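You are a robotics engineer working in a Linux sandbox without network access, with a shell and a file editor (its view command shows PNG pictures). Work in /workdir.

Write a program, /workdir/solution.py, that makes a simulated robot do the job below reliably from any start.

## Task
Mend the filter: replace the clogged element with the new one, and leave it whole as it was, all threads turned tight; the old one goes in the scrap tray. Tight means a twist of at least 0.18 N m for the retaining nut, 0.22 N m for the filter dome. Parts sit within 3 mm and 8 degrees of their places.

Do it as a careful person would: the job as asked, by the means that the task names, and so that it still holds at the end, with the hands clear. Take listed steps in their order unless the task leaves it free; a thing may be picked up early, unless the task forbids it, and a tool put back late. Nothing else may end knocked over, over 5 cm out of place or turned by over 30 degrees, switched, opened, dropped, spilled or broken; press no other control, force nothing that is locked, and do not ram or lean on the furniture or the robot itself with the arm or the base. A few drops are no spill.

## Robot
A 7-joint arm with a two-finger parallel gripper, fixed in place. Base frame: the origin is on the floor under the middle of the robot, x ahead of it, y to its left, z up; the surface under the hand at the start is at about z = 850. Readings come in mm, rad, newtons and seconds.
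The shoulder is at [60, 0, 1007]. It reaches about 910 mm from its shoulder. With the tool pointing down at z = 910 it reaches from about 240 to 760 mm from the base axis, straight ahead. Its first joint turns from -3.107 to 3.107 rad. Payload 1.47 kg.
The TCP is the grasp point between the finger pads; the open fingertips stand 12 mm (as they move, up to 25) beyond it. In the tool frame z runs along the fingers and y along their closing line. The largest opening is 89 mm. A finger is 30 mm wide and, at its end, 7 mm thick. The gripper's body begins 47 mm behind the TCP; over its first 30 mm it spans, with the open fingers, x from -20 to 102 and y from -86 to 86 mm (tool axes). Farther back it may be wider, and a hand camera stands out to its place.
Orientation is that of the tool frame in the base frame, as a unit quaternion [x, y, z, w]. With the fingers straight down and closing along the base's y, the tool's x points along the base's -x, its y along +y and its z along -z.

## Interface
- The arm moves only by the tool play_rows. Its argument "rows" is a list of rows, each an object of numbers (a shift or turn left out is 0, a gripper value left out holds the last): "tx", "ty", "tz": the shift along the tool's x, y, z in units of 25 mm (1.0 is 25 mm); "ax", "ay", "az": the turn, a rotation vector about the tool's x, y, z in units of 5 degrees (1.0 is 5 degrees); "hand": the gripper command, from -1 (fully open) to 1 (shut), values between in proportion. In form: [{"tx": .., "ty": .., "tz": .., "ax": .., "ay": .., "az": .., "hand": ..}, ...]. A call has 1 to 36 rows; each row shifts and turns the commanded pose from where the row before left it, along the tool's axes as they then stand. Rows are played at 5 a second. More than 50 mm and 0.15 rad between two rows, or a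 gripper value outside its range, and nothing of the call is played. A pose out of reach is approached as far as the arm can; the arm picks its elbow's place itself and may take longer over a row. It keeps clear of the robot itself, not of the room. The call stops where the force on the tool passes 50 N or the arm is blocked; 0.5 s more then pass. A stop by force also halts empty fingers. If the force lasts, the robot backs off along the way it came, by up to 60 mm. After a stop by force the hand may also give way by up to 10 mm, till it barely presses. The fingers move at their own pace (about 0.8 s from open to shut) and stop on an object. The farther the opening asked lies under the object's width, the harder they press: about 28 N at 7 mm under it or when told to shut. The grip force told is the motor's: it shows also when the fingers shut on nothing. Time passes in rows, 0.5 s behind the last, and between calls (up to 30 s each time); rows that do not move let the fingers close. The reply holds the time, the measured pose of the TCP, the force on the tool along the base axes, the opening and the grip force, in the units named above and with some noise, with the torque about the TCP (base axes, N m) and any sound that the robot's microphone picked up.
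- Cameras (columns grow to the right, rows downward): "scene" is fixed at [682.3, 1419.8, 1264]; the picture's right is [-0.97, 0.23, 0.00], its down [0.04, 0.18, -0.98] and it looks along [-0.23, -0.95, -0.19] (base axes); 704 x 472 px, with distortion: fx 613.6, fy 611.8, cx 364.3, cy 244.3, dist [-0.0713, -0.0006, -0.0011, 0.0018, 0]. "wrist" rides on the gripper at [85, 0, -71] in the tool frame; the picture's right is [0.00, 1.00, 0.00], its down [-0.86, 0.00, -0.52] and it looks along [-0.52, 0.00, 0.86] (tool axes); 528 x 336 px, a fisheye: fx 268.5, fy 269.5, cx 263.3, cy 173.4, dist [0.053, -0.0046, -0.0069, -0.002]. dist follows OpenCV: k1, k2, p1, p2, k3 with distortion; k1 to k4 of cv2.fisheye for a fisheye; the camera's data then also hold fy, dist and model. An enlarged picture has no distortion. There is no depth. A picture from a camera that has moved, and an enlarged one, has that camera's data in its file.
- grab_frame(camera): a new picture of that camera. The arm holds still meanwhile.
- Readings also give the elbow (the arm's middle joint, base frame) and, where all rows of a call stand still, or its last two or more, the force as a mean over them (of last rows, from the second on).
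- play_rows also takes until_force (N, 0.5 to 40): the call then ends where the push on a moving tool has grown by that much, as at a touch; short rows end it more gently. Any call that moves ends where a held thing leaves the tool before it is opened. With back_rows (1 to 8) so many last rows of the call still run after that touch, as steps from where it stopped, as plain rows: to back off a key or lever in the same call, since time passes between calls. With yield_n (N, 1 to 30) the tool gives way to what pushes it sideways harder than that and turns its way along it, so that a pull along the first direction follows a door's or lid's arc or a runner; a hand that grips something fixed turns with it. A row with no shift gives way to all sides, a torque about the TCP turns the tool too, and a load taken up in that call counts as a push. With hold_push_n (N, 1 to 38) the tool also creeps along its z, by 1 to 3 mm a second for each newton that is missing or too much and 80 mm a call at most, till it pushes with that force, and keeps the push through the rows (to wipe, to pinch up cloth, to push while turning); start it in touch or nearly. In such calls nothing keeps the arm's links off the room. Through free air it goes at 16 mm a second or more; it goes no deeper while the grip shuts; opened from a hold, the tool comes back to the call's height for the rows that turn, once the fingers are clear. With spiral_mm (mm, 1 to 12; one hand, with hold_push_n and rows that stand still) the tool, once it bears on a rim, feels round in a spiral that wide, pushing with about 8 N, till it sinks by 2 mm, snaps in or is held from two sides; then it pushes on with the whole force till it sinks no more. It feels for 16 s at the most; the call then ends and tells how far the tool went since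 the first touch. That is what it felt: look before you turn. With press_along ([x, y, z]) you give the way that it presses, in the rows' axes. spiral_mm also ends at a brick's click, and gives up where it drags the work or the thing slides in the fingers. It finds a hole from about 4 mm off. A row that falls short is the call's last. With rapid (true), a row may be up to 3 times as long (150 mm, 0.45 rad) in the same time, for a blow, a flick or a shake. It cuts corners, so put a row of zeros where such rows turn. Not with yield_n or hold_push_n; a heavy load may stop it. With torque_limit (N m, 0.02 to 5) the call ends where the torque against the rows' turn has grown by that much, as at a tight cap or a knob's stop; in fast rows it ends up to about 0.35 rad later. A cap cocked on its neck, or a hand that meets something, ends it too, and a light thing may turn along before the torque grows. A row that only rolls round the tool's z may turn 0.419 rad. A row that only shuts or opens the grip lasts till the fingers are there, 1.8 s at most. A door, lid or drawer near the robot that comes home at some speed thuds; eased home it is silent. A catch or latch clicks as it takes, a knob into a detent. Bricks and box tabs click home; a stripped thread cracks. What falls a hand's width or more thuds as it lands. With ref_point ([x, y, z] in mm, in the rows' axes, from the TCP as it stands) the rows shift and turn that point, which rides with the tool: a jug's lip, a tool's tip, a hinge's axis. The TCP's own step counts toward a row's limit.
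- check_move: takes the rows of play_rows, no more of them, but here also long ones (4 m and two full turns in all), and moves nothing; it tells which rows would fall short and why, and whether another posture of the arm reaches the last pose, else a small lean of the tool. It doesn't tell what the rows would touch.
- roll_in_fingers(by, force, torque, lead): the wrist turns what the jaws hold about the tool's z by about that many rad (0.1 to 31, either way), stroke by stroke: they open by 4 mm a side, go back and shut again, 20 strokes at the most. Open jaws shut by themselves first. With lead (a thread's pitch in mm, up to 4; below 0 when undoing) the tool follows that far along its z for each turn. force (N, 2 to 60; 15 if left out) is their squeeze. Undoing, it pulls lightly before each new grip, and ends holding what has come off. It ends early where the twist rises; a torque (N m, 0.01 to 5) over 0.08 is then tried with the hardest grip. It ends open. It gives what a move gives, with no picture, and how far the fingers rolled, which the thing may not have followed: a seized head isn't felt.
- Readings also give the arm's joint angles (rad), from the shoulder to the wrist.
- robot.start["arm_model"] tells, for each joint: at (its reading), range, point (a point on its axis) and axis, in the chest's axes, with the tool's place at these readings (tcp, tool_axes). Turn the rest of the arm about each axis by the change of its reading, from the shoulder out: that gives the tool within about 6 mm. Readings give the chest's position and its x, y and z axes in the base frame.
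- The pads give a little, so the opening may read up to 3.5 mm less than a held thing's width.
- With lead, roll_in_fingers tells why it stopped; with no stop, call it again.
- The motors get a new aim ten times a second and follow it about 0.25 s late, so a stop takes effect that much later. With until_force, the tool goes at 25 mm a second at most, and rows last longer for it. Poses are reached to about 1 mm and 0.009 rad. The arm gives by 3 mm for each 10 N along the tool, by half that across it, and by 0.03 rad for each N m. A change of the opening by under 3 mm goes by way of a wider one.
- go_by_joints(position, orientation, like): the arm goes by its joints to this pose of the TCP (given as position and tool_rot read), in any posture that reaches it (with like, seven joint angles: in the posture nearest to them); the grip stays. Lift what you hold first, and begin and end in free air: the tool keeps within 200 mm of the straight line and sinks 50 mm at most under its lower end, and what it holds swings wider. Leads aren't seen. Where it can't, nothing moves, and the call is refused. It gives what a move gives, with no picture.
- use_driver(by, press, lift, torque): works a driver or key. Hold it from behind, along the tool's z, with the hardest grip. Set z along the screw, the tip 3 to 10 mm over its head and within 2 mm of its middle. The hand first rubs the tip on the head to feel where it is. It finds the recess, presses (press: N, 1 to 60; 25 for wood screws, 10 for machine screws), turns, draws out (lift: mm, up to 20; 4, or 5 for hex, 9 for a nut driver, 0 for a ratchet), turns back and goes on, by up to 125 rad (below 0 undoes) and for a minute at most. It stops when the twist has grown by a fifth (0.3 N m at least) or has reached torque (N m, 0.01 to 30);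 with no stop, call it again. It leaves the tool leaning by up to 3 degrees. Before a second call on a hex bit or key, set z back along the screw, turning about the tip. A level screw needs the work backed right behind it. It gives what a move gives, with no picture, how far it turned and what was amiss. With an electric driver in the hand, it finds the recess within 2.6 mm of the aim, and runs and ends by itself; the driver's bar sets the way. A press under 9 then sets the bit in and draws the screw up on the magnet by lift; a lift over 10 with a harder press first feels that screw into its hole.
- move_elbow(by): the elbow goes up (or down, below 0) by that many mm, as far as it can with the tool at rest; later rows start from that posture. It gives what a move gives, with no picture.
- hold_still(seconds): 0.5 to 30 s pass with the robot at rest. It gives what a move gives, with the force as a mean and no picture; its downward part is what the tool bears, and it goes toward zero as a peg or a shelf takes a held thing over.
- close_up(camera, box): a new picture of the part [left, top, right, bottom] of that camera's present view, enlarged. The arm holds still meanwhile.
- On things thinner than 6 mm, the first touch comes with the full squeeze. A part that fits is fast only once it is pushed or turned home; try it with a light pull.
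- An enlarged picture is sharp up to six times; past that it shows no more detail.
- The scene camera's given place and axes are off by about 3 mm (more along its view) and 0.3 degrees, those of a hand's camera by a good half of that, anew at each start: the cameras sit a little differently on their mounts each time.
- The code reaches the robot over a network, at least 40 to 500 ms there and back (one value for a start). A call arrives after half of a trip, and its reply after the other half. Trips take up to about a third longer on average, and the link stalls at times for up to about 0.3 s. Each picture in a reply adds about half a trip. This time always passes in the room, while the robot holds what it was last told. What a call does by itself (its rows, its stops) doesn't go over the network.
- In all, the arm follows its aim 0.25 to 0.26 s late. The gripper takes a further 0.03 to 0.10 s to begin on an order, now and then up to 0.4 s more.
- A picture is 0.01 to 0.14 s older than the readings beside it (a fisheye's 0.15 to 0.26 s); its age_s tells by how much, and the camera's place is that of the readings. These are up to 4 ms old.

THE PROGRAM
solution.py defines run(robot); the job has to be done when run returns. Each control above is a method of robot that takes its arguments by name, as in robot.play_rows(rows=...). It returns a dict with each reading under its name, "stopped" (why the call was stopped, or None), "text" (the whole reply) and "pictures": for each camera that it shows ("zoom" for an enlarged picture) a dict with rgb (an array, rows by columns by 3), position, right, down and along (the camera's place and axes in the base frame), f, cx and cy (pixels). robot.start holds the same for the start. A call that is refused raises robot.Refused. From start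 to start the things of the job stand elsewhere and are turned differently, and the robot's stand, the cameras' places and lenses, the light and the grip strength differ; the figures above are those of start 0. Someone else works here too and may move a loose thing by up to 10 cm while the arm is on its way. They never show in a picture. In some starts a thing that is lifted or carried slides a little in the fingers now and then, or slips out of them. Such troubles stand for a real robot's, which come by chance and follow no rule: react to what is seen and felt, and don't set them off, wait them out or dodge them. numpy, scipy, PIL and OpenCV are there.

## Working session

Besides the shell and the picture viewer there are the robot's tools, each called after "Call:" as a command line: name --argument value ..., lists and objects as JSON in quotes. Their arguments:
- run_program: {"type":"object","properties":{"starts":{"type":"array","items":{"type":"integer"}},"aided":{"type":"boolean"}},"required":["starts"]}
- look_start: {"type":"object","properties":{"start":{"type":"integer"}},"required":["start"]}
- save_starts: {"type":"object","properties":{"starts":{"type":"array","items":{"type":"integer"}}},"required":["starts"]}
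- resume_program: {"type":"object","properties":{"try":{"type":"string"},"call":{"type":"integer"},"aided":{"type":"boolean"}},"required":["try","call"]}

Start 0 reads:
t: 0.0
position: [226.3, 443.5, 1214.6]
tool_rot: [0.0, 1.0, 0.0, 0.0]
force: [0.4, 0.3, -1.0]
wrist_torque: [-0.01, 0.0, 0.01]
opening: 88.7
gripper_force: 0.0
joint angles: [1.107, 0.134, 0.122, 1.152, -0.017, 1.857, -1.918]
elbow: [94.6, 84.5, 1287.6]
chest position: [0.0, -0.0, 1006.9]
chest axes: [[1.0, 0.0002, 0.0], [-0.0002, 1.0, 0.0], [0.0, 0.0, 1.0]]
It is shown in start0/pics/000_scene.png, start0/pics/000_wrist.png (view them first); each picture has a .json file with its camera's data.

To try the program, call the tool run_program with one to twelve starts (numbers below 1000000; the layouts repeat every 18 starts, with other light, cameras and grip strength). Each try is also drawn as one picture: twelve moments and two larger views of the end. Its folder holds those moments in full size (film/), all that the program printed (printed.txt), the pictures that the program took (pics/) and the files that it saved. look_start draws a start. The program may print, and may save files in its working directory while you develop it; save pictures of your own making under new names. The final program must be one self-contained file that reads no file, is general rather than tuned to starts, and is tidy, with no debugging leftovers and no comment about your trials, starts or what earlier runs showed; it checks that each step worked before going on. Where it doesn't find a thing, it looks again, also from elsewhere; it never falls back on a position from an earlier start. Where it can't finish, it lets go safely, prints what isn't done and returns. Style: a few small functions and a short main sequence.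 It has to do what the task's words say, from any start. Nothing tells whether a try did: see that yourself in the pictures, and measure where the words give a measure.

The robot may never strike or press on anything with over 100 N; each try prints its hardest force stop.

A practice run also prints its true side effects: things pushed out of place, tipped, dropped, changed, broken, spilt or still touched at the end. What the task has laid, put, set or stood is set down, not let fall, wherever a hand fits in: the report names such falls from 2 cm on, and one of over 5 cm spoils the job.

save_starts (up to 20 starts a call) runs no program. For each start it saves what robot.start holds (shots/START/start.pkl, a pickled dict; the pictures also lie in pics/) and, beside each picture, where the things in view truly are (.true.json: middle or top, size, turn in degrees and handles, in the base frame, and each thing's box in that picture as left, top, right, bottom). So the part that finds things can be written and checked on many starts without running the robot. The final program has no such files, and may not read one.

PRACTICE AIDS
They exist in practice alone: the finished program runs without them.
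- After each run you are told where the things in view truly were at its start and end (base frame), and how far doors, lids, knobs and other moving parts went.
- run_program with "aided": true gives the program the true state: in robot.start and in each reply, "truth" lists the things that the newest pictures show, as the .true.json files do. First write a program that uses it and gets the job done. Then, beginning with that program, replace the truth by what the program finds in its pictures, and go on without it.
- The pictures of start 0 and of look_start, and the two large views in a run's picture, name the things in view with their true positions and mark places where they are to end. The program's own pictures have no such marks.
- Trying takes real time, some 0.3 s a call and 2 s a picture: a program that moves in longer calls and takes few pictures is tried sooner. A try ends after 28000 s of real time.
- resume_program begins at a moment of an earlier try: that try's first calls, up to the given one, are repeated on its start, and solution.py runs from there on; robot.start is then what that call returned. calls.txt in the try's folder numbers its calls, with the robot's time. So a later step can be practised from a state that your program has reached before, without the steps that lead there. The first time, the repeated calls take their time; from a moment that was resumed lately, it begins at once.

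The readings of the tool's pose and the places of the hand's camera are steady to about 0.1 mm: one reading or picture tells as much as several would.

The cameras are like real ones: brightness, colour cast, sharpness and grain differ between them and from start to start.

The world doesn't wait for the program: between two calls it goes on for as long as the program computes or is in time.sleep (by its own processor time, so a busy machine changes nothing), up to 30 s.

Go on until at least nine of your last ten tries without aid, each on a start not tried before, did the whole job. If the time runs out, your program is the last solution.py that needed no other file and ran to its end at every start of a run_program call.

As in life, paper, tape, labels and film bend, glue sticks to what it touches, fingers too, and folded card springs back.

```bash
cd /workdir; ls -laR . | head -50; cat start0/pics/*.json; nproc; free -g; python3 -V
```

```text
.:
total 16
drwxr-xr-x  4 agent agent 4096 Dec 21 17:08 .
drwxr-xr-x 22 root  root  4096 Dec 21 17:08 ..
drwxr-xr-x  2 agent agent 4096 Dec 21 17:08 pics
drwxr-xr-x  3 agent agent 4096 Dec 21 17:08 start0

./pics:
total 8
drwxr-xr-x 2 agent agent 4096 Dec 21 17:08 .
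drwxr-xr-x 4 agent agent 4096 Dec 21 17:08 ..

./start0:
total 12
drwxr-xr-x 3 agent agent 4096 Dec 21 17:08 .
drwxr-xr-x 4 agent agent 4096 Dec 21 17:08 ..
drwxr-xr-x 2 agent agent 4096 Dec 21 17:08 pics

./start0/pics:
total 636
drwxr-xr-x 2 agent agent   4096 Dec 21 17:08 .
drwxr-xr-x 3 agent agent   4096 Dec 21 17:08 ..
-rw-r--r-- 1 agent agent    275 Jan  1  1970 000_scene.json
-rw-r--r-- 1 agent agent 393204 Jan  1  1970 000_scene.png
-rw-r--r-- 1 agent agent    266 Jan  1  1970 000_wrist.json
-rw-r--r-- 1 agent agent 240048 Jan  1  1970 000_wrist.png
{"position": [682.3, 1419.8, 1264.0], "right": [-0.972, 0.2349, 0.0], "down": [0.0443, 0.1834, -0.982], "along": [-0.2307, -0.9545, -0.1887], "f": 613.6, "cx": 364.3, "cy": 244.3, "fy": 611.8, "dist": [-0.0713, -0.0006, -0.0011, 0.0018, 0], "model": "radial", "age_s": 0.095}{"position": [140.9, 443.3, 1285.3], "right": [0.0003, 1.0, -0.0015], "down": [0.856, 0.0005, 0.517], "along": [0.517, -0.0015, -0.856], "f": 268.5, "cx": 263.3, "cy": 173.4, "fy": 269.5, "dist": [0.053, -0.0046, -0.0069, -0.002], "model": "fisheye", "age_s": 0.157}2
               total        used        free      shared  buff/cache   available
Mem:               3           0           3           0           0           3
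Swap:              0           0           0
Python 3.13.15
```

View /workdir/start0/pics/000_scene.png

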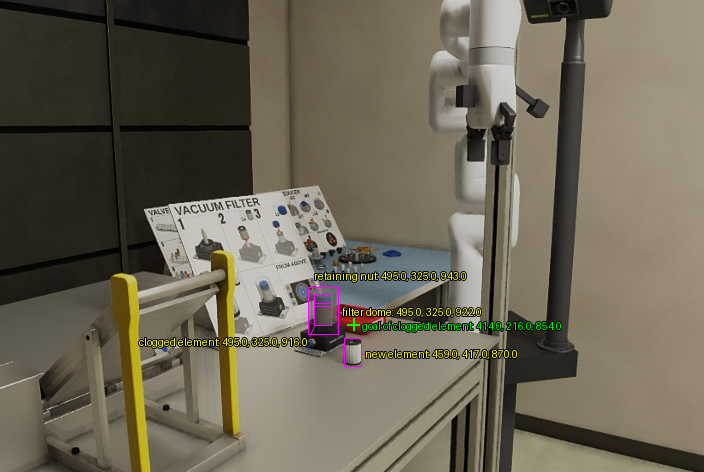

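View /workdir/start0/pics/000_wrist.png

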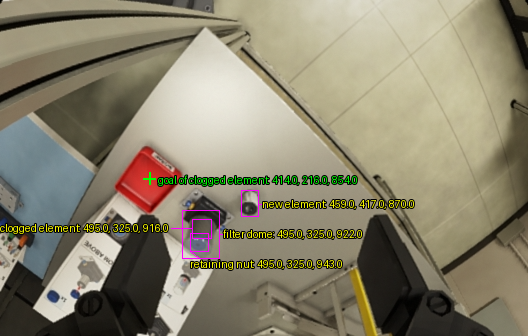

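Call:
save_starts --starts '[0,1,2,3,4,5,6,7,8,9,10,11,12,13,14,15,16,17]'

```text
shots/0: start.pkl, pics/000_scene.true.json, pics/000_wrist.true.json
shots/1: start.pkl, pics/000_scene.true.json, pics/000_wrist.true.json
shots/2: start.pkl, pics/000_scene.true.json, pics/000_wrist.true.json
shots/3: start.pkl, pics/000_scene.true.json, pics/000_wrist.true.json
shots/4: start.pkl, pics/000_scene.true.json, pics/000_wrist.true.json
shots/5: start.pkl, pics/000_scene.true.json, pics/000_wrist.true.json
shots/6: start.pkl, pics/000_scene.true.json, pics/000_wrist.true.json
shots/7: start.pkl, pics/000_scene.true.json, pics/000_wrist.true.json
shots/8: start.pkl, pics/000_scene.true.json, pics/000_wrist.true.json
shots/9: start.pkl, pics/000_scene.true.json, pics/000_wrist.true.json
shots/10: start.pkl, pics/000_scene.true.json, pics/000_wrist.true.json
shots/11: start.pkl, pics/000_scene.true.json, pics/000_wrist.true.json
shots/12: start.pkl, pics/000_scene.true.json, pics/000_wrist.true.json
shots/13: start.pkl, pics/000_scene.true.json, pics/000_wrist.true.json
shots/14: start.pkl, pics/000_scene.true.json, pics/000_wrist.true.json
shots/15: start.pkl, pics/000_scene.true.json, pics/000_wrist.true.json
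shots/16: start.pkl, pics/000_scene.true.json, pics/000_wrist.true.json
shots/17: start.pkl, pics/000_scene.true.json, pics/000_wrist.true.json
```

```bash
cd /workdir; ls shots/0 shots/0/pics; cat shots/0/pics/*.true.json; python3 -c "
import pickle
d=pickle.load(open('shots/0/start.pkl','rb'))
for k,v in d.items():
    if k=='pictures':
        for c,p in v.items(): print(c,{a:(b if a!='rgb' else b.shape) for a,b in p.items()})
    else: print(k,':',v)
"; pip list 2>/dev/null
```

```text
shots/0:
pics
start.pkl

shots/0/pics:
000_scene.json
000_scene.png
000_scene.true.json
000_wrist.json
000_wrist.png
000_wrist.true.json
{"time_s": 0.0, "things": [{"name": "new element", "centre": [459.0, 417.0, 870.0], "size": [32.0, 32.0, 40.0], "yaw": 35.0, "tilt": 0, "foot_top_z": [850.0, 890.0], "box": [344, 338, 361, 366]}, {"name": "retaining nut", "centre": [495.0, 325.0, 943.0], "size": [30.0, 30.0, 15.0], "yaw": -135.0, "tilt": 0, "foot_top_z": [936.0, 951.0], "box": [314, 294, 331, 306]}, {"name": "filter dome", "centre": [495.0, 325.0, 922.0], "size": [57.0, 57.0, 76.0], "yaw": -135.0, "tilt": 0, "foot_top_z": [884.0, 960.0], "box": [308, 287, 338, 334]}, {"name": "clogged element", "centre": [495.0, 325.0, 916.0], "size": [32.0, 32.0, 40.0], "yaw": -135.0, "tilt": 0, "foot_top_z": [896.0, 936.0], "box": [314, 303, 331, 325]}, {"name": "vac scrap", "top": [414.0, 216.0, 854.0], "size": [89.0, 114.0], "yaw": -135.0}]}{"time_s": 0.0, "things": [{"name": "new element", "centre": [459.0, 417.0, 870.0], "size": [32.0, 32.0, 40.0], "yaw": 35.0, "tilt": 0, "foot_top_z": [850.0, 890.0], "box": [241, 190, 258, 216]}, {"name": "retaining nut", "centre": [495.0, 325.0, 943.0], "size": [30.0, 30.0, 15.0], "yaw": -135.0, "tilt": 0, "foot_top_z": [936.0, 951.0], "box": [190, 233, 208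, 251]}, {"name": "filter dome", "centre": [495.0, 325.0, 922.0], "size": [57.0, 57.0, 76.0], "yaw": -135.0, "tilt": 0, "foot_top_z": [884.0, 960.0], "box": [182, 210, 219, 258]}, {"name": "clogged element", "centre": [495.0, 325.0, 916.0], "size": [32.0, 32.0, 40.0], "yaw": -135.0, "tilt": 0, "foot_top_z": [896.0, 936.0], "box": [192, 219, 211, 238]}, {"name": "vac scrap", "top": [414.0, 216.0, 854.0], "size": [89.0, 114.0], "yaw": -135.0}]}stopped : None
text : t: 0.0
position: [226.3, 443.5, 1214.6]
tool_rot: [0.0, 1.0, 0.0, 0.0]
force: [0.4, 0.3, -1.0]
wrist_torque: [-0.01, 0.0, 0.01]
opening: 88.7
gripper_force: 0.0
joint angles: [1.107, 0.134, 0.122, 1.152, -0.017, 1.857, -1.918]
elbow: [94.6, 84.5, 1287.6]
chest position: [0.0, -0.0, 1006.9]
chest axes: [[1.0, 0.0002, 0.0], [-0.0002, 1.0, 0.0], [0.0, 0.0, 1.0]]
t : 0.0
position : [226.3, 443.5, 1214.6]
tool_rot : [0.0, 1.0, 0.0, 0.0]
force : [0.4, 0.3, -1.0]
wrist_torque : [-0.01, 0.0, 0.01]
opening : 88.7
gripper_force : 0.0
joint angles : [1.107, 0.134, 0.122, 1.152, -0.017, 1.857, -1.918]
elbow : [94.6, 84.5, 1287.6]
chest position : [0.0, -0.0, 1006.9]
chest axes : [[1.0, 0.0002, 0.0], [-0.0002, 1.0, 0.0], [0.0, 0.0, 1.0]]
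scene {'position': array([ 682.3, 1419.8, 1264. ]), 'right': array([-0.972 ,  0.2349,  0.    ]), 'down': array([ 0.0443,  0.1834, -0.982 ]), 'along': array([-0.2307, -0.9545, -0.1887]), 'f': 613.6, 'cx': 364.3, 'cy': 244.3, 'fy': 611.8, 'dist': array([-0.0713, -0.0006, -0.0011,  0.0018,  0.    ]), 'model': 'radial', 'age_s': 0.095, 'rgb': (472, 704, 3)}
wrist {'position': array([ 140.9,  443.3, 1285.3]), 'right': array([ 3.0e-04,  1.0e+00, -1.5e-03]), 'down': array([8.56e-01, 5.00e-04, 5.17e-01]), 'along': array([ 0.517 , -0.0015, -0.856 ]), 'f': 268.5, 'cx': 263.3, 'cy': 173.4, 'fy': 269.5, 'dist': array([ 0.053 , -0.0046, -0.0069, -0.002 ]), 'model': 'fisheye', 'age_s': 0.157, 'rgb': (336, 528, 3)}
arm_model : {'at': [1.10724, 0.13369, 0.12235, 1.15244, -0.01745, 1.85633, -1.91847], 'range': [[-3.05433, 3.05433], [-2.02458, 2.05949], [-3.05433, 3.05433], [-0.05236, 3.15905], [-3.05433, 3.05433], [-1.65806, 3.10669], [-3.05433, 3.05433]], 'point': [[60.0, 0.0, 0.0], [60.0, 0.0, 0.0], [77.5, 34.9, 290.4], [94.8, 84.0, 283.4], [200.4, 372.0, 454.3], [200.4, 372.0, 454.3], [226.4, 443.5, 357.3]], 'axis': [[0.0, 0.0, 1.0], [-0.8945, 0.4472, 0.0], [0.0596, 0.1192, 0.9911], [-0.9418, 0.3357, 0.0163], [0.3264, 0.9023, 0.2817], [-0.9403, 0.3403, -0.0005], [0.0004, -0.0002, -1.0]], 'slides': [False, False, False, False, False, False, False], 'tcp': [226.4, 443.5, 207.5], 'tool_axes': [[-1.0, -0.0003, -0.0004], [-0.0003, 1.0, -0.0002], [0.0004, -0.0002, -1.0]]}
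```

```bash
cd /workdir; python3 -c "
import pickle,json
import numpy as np, cv2
W=[];S=[]
for s in range(18):
    d=pickle.load(open(f'shots/{s}/start.pkl','rb'))
    t=json.load(open(f'shots/{s}/pics/000_scene.true.json'))['things']
    t2=json.load(open(f'shots/{s}/pics/000_wrist.true.json'))['things']
    print(s,d['position'],d['tool_rot'],d['joint angles'],d['pictures']['scene']['position'], len(t),len(t2))
    for x in t2: print('    ',x['name'],x.get('centre',x.get('top')),x['size'],x['yaw'],x.get('foot_top_z'))
    W.append(d['pictures']['wrist']['rgb']);S.append(d['pictures']['scene']['rgb'])
def mont(L,n): return np.vstack([np.hstack(L[i:i+n]) for i in range(0,len(L),n)])
cv2.imwrite('m_w0.png',mont(W[:9],3)[...,::-1]);cv2.imwrite('m_w1.png',mont(W[9:],3)[...,::-1])
cv2.imwrite('m_s0.png',mont(S[:9],3)[...,::-1]);cv2.imwrite('m_s1.png',mont(S[9:],3)[...,::-1])
"
```

```text
0 [226.3, 443.5, 1214.6] [0.0, 1.0, 0.0, 0.0] [1.107, 0.134, 0.122, 1.152, -0.017, 1.857, -1.918] [ 682.3 1419.8 1264. ] 5 5
     new element [459.0, 417.0, 870.0] [32.0, 32.0, 40.0] 35.0 [850.0, 890.0]
     retaining nut [495.0, 325.0, 943.0] [30.0, 30.0, 15.0] -135.0 [936.0, 951.0]
     filter dome [495.0, 325.0, 922.0] [57.0, 57.0, 76.0] -135.0 [884.0, 960.0]
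     clogged element [495.0, 325.0, 916.0] [32.0, 32.0, 40.0] -135.0 [896.0, 936.0]
     vac scrap [414.0, 216.0, 854.0] [89.0, 114.0] -135.0 None
1 [214.1, 489.3, 1115.4] [0.0, 1.0, 0.001, 0.0] [0.187, 0.459, 1.443, 1.424, -0.457, 1.646, -1.562] [ 413.  1172.5 1270.4] 6 6
     new element [513.0, 539.0, 870.0] [32.0, 32.0, 40.0] 96.0 [850.0, 890.0]
     retaining nut [495.0, 325.0, 943.0] [30.0, 30.0, 15.0] -135.0 [936.0, 951.0]
     filter dome [495.0, 325.0, 922.0] [57.0, 57.0, 76.0] -135.0 [884.0, 960.0]
     clogged element [495.0, 325.0, 916.0] [32.0, 32.0, 40.0] -135.0 [896.0, 936.0]
     vac scrap [414.0, 216.0, 854.0] [89.0, 114.0] -135.0 None
     scrap tray [414.0, 216.0, 864.0] [95.0, 120.0, 28.0] -135.0 [850.0, 878.0]
2 [341.7, 410.2, 1136.5] [0.0, 1.0, 0.0, 0.0] [0.967, 0.103, 0.002, 1.431, 0.0, 1.607, -2.173] [ 383.1 1048.  1224.3] 6 6
     new element [629.0, 427.0, 870.0] [32.0, 32.0, 40.0] 125.0 [850.0, 890.0]
     retaining nut [566.0, 325.0, 943.0] [30.0, 30.0, 15.0] -135.0 [936.0, 951.0]
     filter dome [566.0, 325.0, 922.0] [57.0, 57.0, 76.0] -135.0 [884.0, 960.0]
     clogged element [566.0, 325.0, 916.0] [32.0, 32.0, 40.0] -135.0 [896.0, 936.0]
     vac scrap [484.0, 216.0, 854.0] [89.0, 114.0] -135.0 None
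     scrap tray [484.0, 216.0, 864.0] [95.0, 120.0, 28.0] -135.0 [850.0, 878.0]
3 [405.5, 57.8, 1149.2] [0.0, 1.0, 0.001, 0.001] [1.548, -0.773, -0.801, 1.859, -0.546, 1.834, -2.388] [ 836.6  995.2 1204.2] 7 7
     new element [602.0, 435.0, 870.0] [32.0, 32.0, 40.0] 121.0 [850.0, 890.0]
     retaining nut [601.0, 290.0, 943.0] [30.0, 30.0, 15.0] -135.0 [936.0, 951.0]
     filter dome [601.0, 290.0, 922.0] [57.0, 57.0, 76.0] -135.0 [884.0, 960.0]
     clogged element [601.0, 290.0, 916.0] [32.0, 32.0, 40.0] -135.0 [896.0, 936.0]
     vac scrap [477.0, 380.0, 854.0] [89.0, 114.0] 122.0 None
     leaflet [741.0, 140.0, 983.0] [300.0, 193.0, 265.0] -131.0 [850.0, 1115.0]
     scrap tray [477.0, 380.0, 864.0] [95.0, 120.0, 28.0] 122.0 [850.0, 878.0]
4 [434.7, 105.8, 1176.2] [0.0, 1.0, 0.0, 0.0] [1.506, -0.456, -0.876, 1.667, -0.351, 1.766, -2.529] [ 693.1 1057.8 1203.3] 7 7
     new element [683.0, 319.0, 870.0] [32.0, 32.0, 40.0] -7.0 [850.0, 890.0]
     retaining nut [566.0, 255.0, 943.0] [30.0, 30.0, 15.0] -135.0 [936.0, 951.0]
     filter dome [566.0, 255.0, 922.0] [57.0, 57.0, 76.0] -135.0 [884.0, 960.0]
     clogged element [566.0, 255.0, 916.0] [32.0, 32.0, 40.0] -135.0 [896.0, 936.0]
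     vac scrap [480.0, 381.0, 854.0] [89.0, 114.0] 34.0 None
     leaflet [753.0, 88.0, 983.0] [300.0, 193.0, 265.0] -127.0 [850.0, 1115.0]
     scrap tray [480.0, 381.0, 864.0] [95.0, 120.0, 28.0] 34.0 [850.0, 878.0]
5 [411.9, 35.0, 1218.1] [0.0, 1.0, 0.0, 0.0] [1.566, -0.641, -0.827, 1.567, -0.503, 1.99, -2.513] [ 524.8 1169.2 1301. ] 6 6
     new element [244.0, 415.0, 870.0] [32.0, 32.0, 40.0] 132.0 [850.0, 890.0]
     retaining nut [424.0, 325.0, 943.0] [30.0, 30.0, 15.0] -135.0 [936.0, 951.0]
     filter dome [424.0, 325.0, 922.0] [57.0, 57.0, 76.0] -135.0 [884.0, 960.0]
     clogged element [424.0, 325.0, 916.0] [32.0, 32.0, 40.0] -135.0 [896.0, 936.0]
     vac scrap [327.0, 350.0, 854.0] [89.0, 114.0] 135.0 None
     leaflet [574.0, 227.0, 983.0] [300.0, 193.0, 265.0] -134.0 [850.0, 1115.0]
6 [362.0, 258.4, 1162.2] [0.0, 1.0, 0.0, 0.0] [0.717, -0.223, -0.007, 1.716, -0.002, 1.649, -2.433] [ 725.1 1066.6 1348.3] 7 7
     new element [425.0, 534.0, 870.0] [32.0, 32.0, 40.0] 106.0 [850.0, 890.0]
     retaining nut [495.0, 396.0, 943.0] [30.0, 30.0, 15.0] -135.0 [936.0, 951.0]
     filter dome [495.0, 396.0, 922.0] [57.0, 57.0, 76.0] -135.0 [884.0, 960.0]
     clogged element [495.0, 396.0, 916.0] [32.0, 32.0, 40.0] -135.0 [896.0, 936.0]
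     vac scrap [414.0, 286.0, 854.0] [89.0, 114.0] -135.0 None
     scrap tray [414.0, 286.0, 864.0] [95.0, 120.0, 28.0] -135.0 [850.0, 878.0]
     leaflet [608.0, 182.0, 983.0] [300.0, 193.0, 265.0] -138.0 [850.0, 1115.0]
7 [235.9, 479.3, 1115.6] [0.0, 1.0, 0.001, 0.0] [0.113, 0.522, 1.532, 1.429, -0.525, 1.674, -1.56] [ 599.8 1018.9 1364.7] 6 6
     new element [405.0, 364.0, 870.0] [32.0, 32.0, 40.0] 27.0 [850.0, 890.0]
     retaining nut [495.0, 325.0, 943.0] [30.0, 30.0, 15.0] -135.0 [936.0, 951.0]
     filter dome [495.0, 325.0, 922.0] [57.0, 57.0, 76.0] -135.0 [884.0, 960.0]
     clogged element [495.0, 325.0, 916.0] [32.0, 32.0, 40.0] -135.0 [896.0, 936.0]
     vac scrap [414.0, 216.0, 854.0] [89.0, 114.0] -135.0 None
     scrap tray [414.0, 216.0, 864.0] [95.0, 120.0, 28.0] -135.0 [850.0, 878.0]
8 [80.0, 310.4, 1173.2] [0.0, 1.0, 0.0, 0.0] [1.159, -0.508, 0.225, 1.902, 0.11, 1.735, -1.768] [ 204.3 1174.5 1260.5] 6 6
     new element [383.0, 603.0, 870.0] [32.0, 32.0, 40.0] -138.0 [850.0, 890.0]
     retaining nut [460.0, 431.0, 943.0] [30.0, 30.0, 15.0] -135.0 [936.0, 951.0]
     filter dome [460.0, 431.0, 922.0] [57.0, 57.0, 76.0] -135.0 [884.0, 960.0]
     clogged element [460.0, 431.0, 916.0] [32.0, 32.0, 40.0] -135.0 [896.0, 936.0]
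     vac scrap [342.0, 477.0, 854.0] [89.0, 114.0] 170.0 None
     scrap tray [342.0, 477.0, 864.0] [95.0, 120.0, 28.0] 170.0 [850.0, 878.0]
9 [10.3, 463.0, 1190.8] [0.001, 1.0, 0.0, 0.0] [0.559, 0.663, 1.862, 1.278, -0.698, 1.979, -0.969] [1192.4 2136.6 1714.6] 6 6
     new element [383.0, 485.0, 870.0] [32.0, 32.0, 40.0] 68.0 [850.0, 890.0]
     retaining nut [424.0, 325.0, 943.0] [30.0, 30.0, 15.0] -135.0 [936.0, 951.0]
     filter dome [424.0, 325.0, 922.0] [57.0, 57.0, 76.0] -135.0 [884.0, 960.0]
     clogged element [424.0, 325.0, 916.0] [32.0, 32.0, 40.0] -135.0 [896.0, 936.0]
     vac scrap [302.0, 409.0, 854.0] [89.0, 114.0] 147.0 None
     scrap tray [302.0, 409.0, 864.0] [95.0, 120.0, 28.0] 147.0 [850.0, 878.0]
10 [428.0, 64.4, 1096.0] [0.0, 1.0, 0.0, 0.0] [1.477, -0.709, -0.881, 1.986, -0.527, 1.642, -2.45] [-558.7 -204.7 1283.8] 7 7
     new element [539.0, 516.0, 870.0] [32.0, 32.0, 40.0] -41.0 [850.0, 890.0]
     retaining nut [495.0, 325.0, 943.0] [30.0, 30.0, 15.0] -135.0 [936.0, 951.0]
     filter dome [495.0, 325.0, 922.0] [57.0, 57.0, 76.0] -135.0 [884.0, 960.0]
     clogged element [495.0, 325.0, 916.0] [32.0, 32.0, 40.0] -135.0 [896.0, 936.0]
     vac scrap [349.0, 400.0, 854.0] [89.0, 114.0] 144.0 None
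     leaflet [672.0, 183.0, 983.0] [300.0, 193.0, 265.0] -130.0 [850.0, 1115.0]
     scrap tray [349.0, 400.0, 864.0] [95.0, 120.0, 28.0] 144.0 [850.0, 878.0]
11 [390.6, -28.6, 1158.1] [0.0, 1.0, 0.0, 0.0] [-1.398, -0.773, 0.737, 1.874, 0.511, 1.855, 2.473] [ 692.8  969.1 1218.9] 7 7
     new element [417.0, 391.0, 870.0] [32.0, 32.0, 40.0] -18.0 [850.0, 890.0]
     retaining nut [389.0, 290.0, 943.0] [30.0, 30.0, 15.0] -135.0 [936.0, 951.0]
     filter dome [389.0, 290.0, 922.0] [57.0, 57.0, 76.0] -135.0 [884.0, 960.0]
     clogged element [389.0, 290.0, 916.0] [32.0, 32.0, 40.0] -135.0 [896.0, 936.0]
     vac scrap [308.0, 180.0, 854.0] [89.0, 114.0] -135.0 None
     leaflet [558.0, 90.0, 983.0] [300.0, 193.0, 265.0] -148.0 [850.0, 1115.0]
     scrap tray [308.0, 180.0, 864.0] [95.0, 120.0, 28.0] -135.0 [850.0, 878.0]
12 [397.6, -20.2, 1175.8] [0.0, 1.0, 0.0, 0.0] [1.279, -0.73, -0.752, 1.791, -0.501, 1.888, -2.641] [ 501.   984.6 1242.1] 7 7
     new element [545.0, 394.0, 870.0] [32.0, 32.0, 40.0] 75.0 [850.0, 890.0]
     retaining nut [530.0, 290.0, 943.0] [30.0, 30.0, 15.0] -135.0 [936.0, 951.0]
     filter dome [530.0, 290.0, 922.0] [57.0, 57.0, 76.0] -135.0 [884.0, 960.0]
     clogged element [530.0, 290.0, 916.0] [32.0, 32.0, 40.0] -135.0 [896.0, 936.0]
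     vac scrap [449.0, 180.0, 854.0] [89.0, 114.0] -135.0 None
     scrap tray [449.0, 180.0, 864.0] [95.0, 120.0, 28.0] -135.0 [850.0, 878.0]
     leaflet [703.0, 97.0, 983.0] [300.0, 193.0, 265.0] -121.0 [850.0, 1115.0]
13 [103.7, 417.8, 1115.0] [0.0, 1.0, 0.0, 0.0] [1.454, -0.185, 0.01, 1.815, 0.002, 1.511, -1.677] [ 310.7 1098.3 1365.7] 6 6
     new element [423.0, 425.0, 870.0] [32.0, 32.0, 40.0] 171.0 [850.0, 890.0]
     retaining nut [389.0, 290.0, 943.0] [30.0, 30.0, 15.0] -135.0 [936.0, 951.0]
     filter dome [389.0, 290.0, 922.0] [57.0, 57.0, 76.0] -135.0 [884.0, 960.0]
     clogged element [389.0, 290.0, 916.0] [32.0, 32.0, 40.0] -135.0 [896.0, 936.0]
     vac scrap [264.0, 348.0, 854.0] [89.0, 114.0] -46.0 None
     scrap tray [264.0, 348.0, 864.0] [95.0, 120.0, 28.0] -46.0 [850.0, 878.0]
14 [366.6, -54.5, 1141.7] [-0.001, 1.0, 0.0, 0.0] [-1.442, -0.848, 0.684, 1.981, 0.515, 1.843, 2.346] [ 886.3 -500.1 1207.7] 4 4
     new element [476.0, 56.0, 870.0] [32.0, 32.0, 40.0] -77.0 [850.0, 890.0]
     retaining nut [523.0, 283.0, 943.0] [30.0, 30.0, 15.0] -45.0 [936.0, 951.0]
     filter dome [523.0, 283.0, 922.0] [57.0, 57.0, 76.0] -45.0 [884.0, 960.0]
     clogged element [523.0, 283.0, 916.0] [32.0, 32.0, 40.0] -45.0 [896.0, 936.0]
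15 [305.5, 97.1, 1209.2] [0.0, 1.0, 0.0, 0.0] [1.101, -0.66, -0.372, 1.84, -0.239, 1.92, -2.423] [ 400.9 1157.1 1215.5] 6 6
     new element [455.0, 461.0, 870.0] [32.0, 32.0, 40.0] 79.0 [850.0, 890.0]
     retaining nut [566.0, 325.0, 943.0] [30.0, 30.0, 15.0] -135.0 [936.0, 951.0]
     filter dome [566.0, 325.0, 922.0] [57.0, 57.0, 76.0] -135.0 [884.0, 960.0]
     clogged element [566.0, 325.0, 916.0] [32.0, 32.0, 40.0] -135.0 [896.0, 936.0]
     vac scrap [484.0, 216.0, 854.0] [89.0, 114.0] -135.0 None
     scrap tray [484.0, 216.0, 864.0] [95.0, 120.0, 28.0] -135.0 [850.0, 878.0]
16 [318.7, 227.7, 1223.0] [0.0, 1.0, 0.0, 0.0] [0.754, -0.312, -0.024, 1.607, -0.007, 1.847, -2.412] [ 588.1 1247.  1313.7] 6 6
     new element [446.0, 615.0, 870.0] [32.0, 32.0, 40.0] -124.0 [850.0, 890.0]
     retaining nut [460.0, 431.0, 943.0] [30.0, 30.0, 15.0] -135.0 [936.0, 951.0]
     filter dome [460.0, 431.0, 922.0] [57.0, 57.0, 76.0] -135.0 [884.0, 960.0]
     clogged element [460.0, 431.0, 916.0] [32.0, 32.0, 40.0] -135.0 [896.0, 936.0]
     vac scrap [331.0, 487.0, 854.0] [89.0, 114.0] 79.0 None
     scrap tray [331.0, 487.0, 864.0] [95.0, 120.0, 28.0] 79.0 [850.0, 878.0]
17 [246.8, 473.4, 1144.9] [0.0, 1.0, 0.0, 0.0] [0.162, 0.494, 1.478, 1.314, -0.503, 1.752, -1.613] [ 228.2 1187.2 1179.3] 6 6
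     new element [473.0, 535.0, 870.0] [32.0, 32.0, 40.0] 88.0 [850.0, 890.0]
     retaining nut [530.0, 290.0, 943.0] [30.0, 30.0, 15.0] -135.0 [936.0, 951.0]
     filter dome [530.0, 290.0, 922.0] [57.0, 57.0, 76.0] -135.0 [884.0, 960.0]
     clogged element [530.0, 290.0, 916.0] [32.0, 32.0, 40.0] -135.0 [896.0, 936.0]
     vac scrap [414.0, 327.0, 854.0] [89.0, 114.0] 136.0 None
     scrap tray [414.0, 327.0, 864.0] [95.0, 120.0, 28.0] 136.0 [850.0, 878.0]
```

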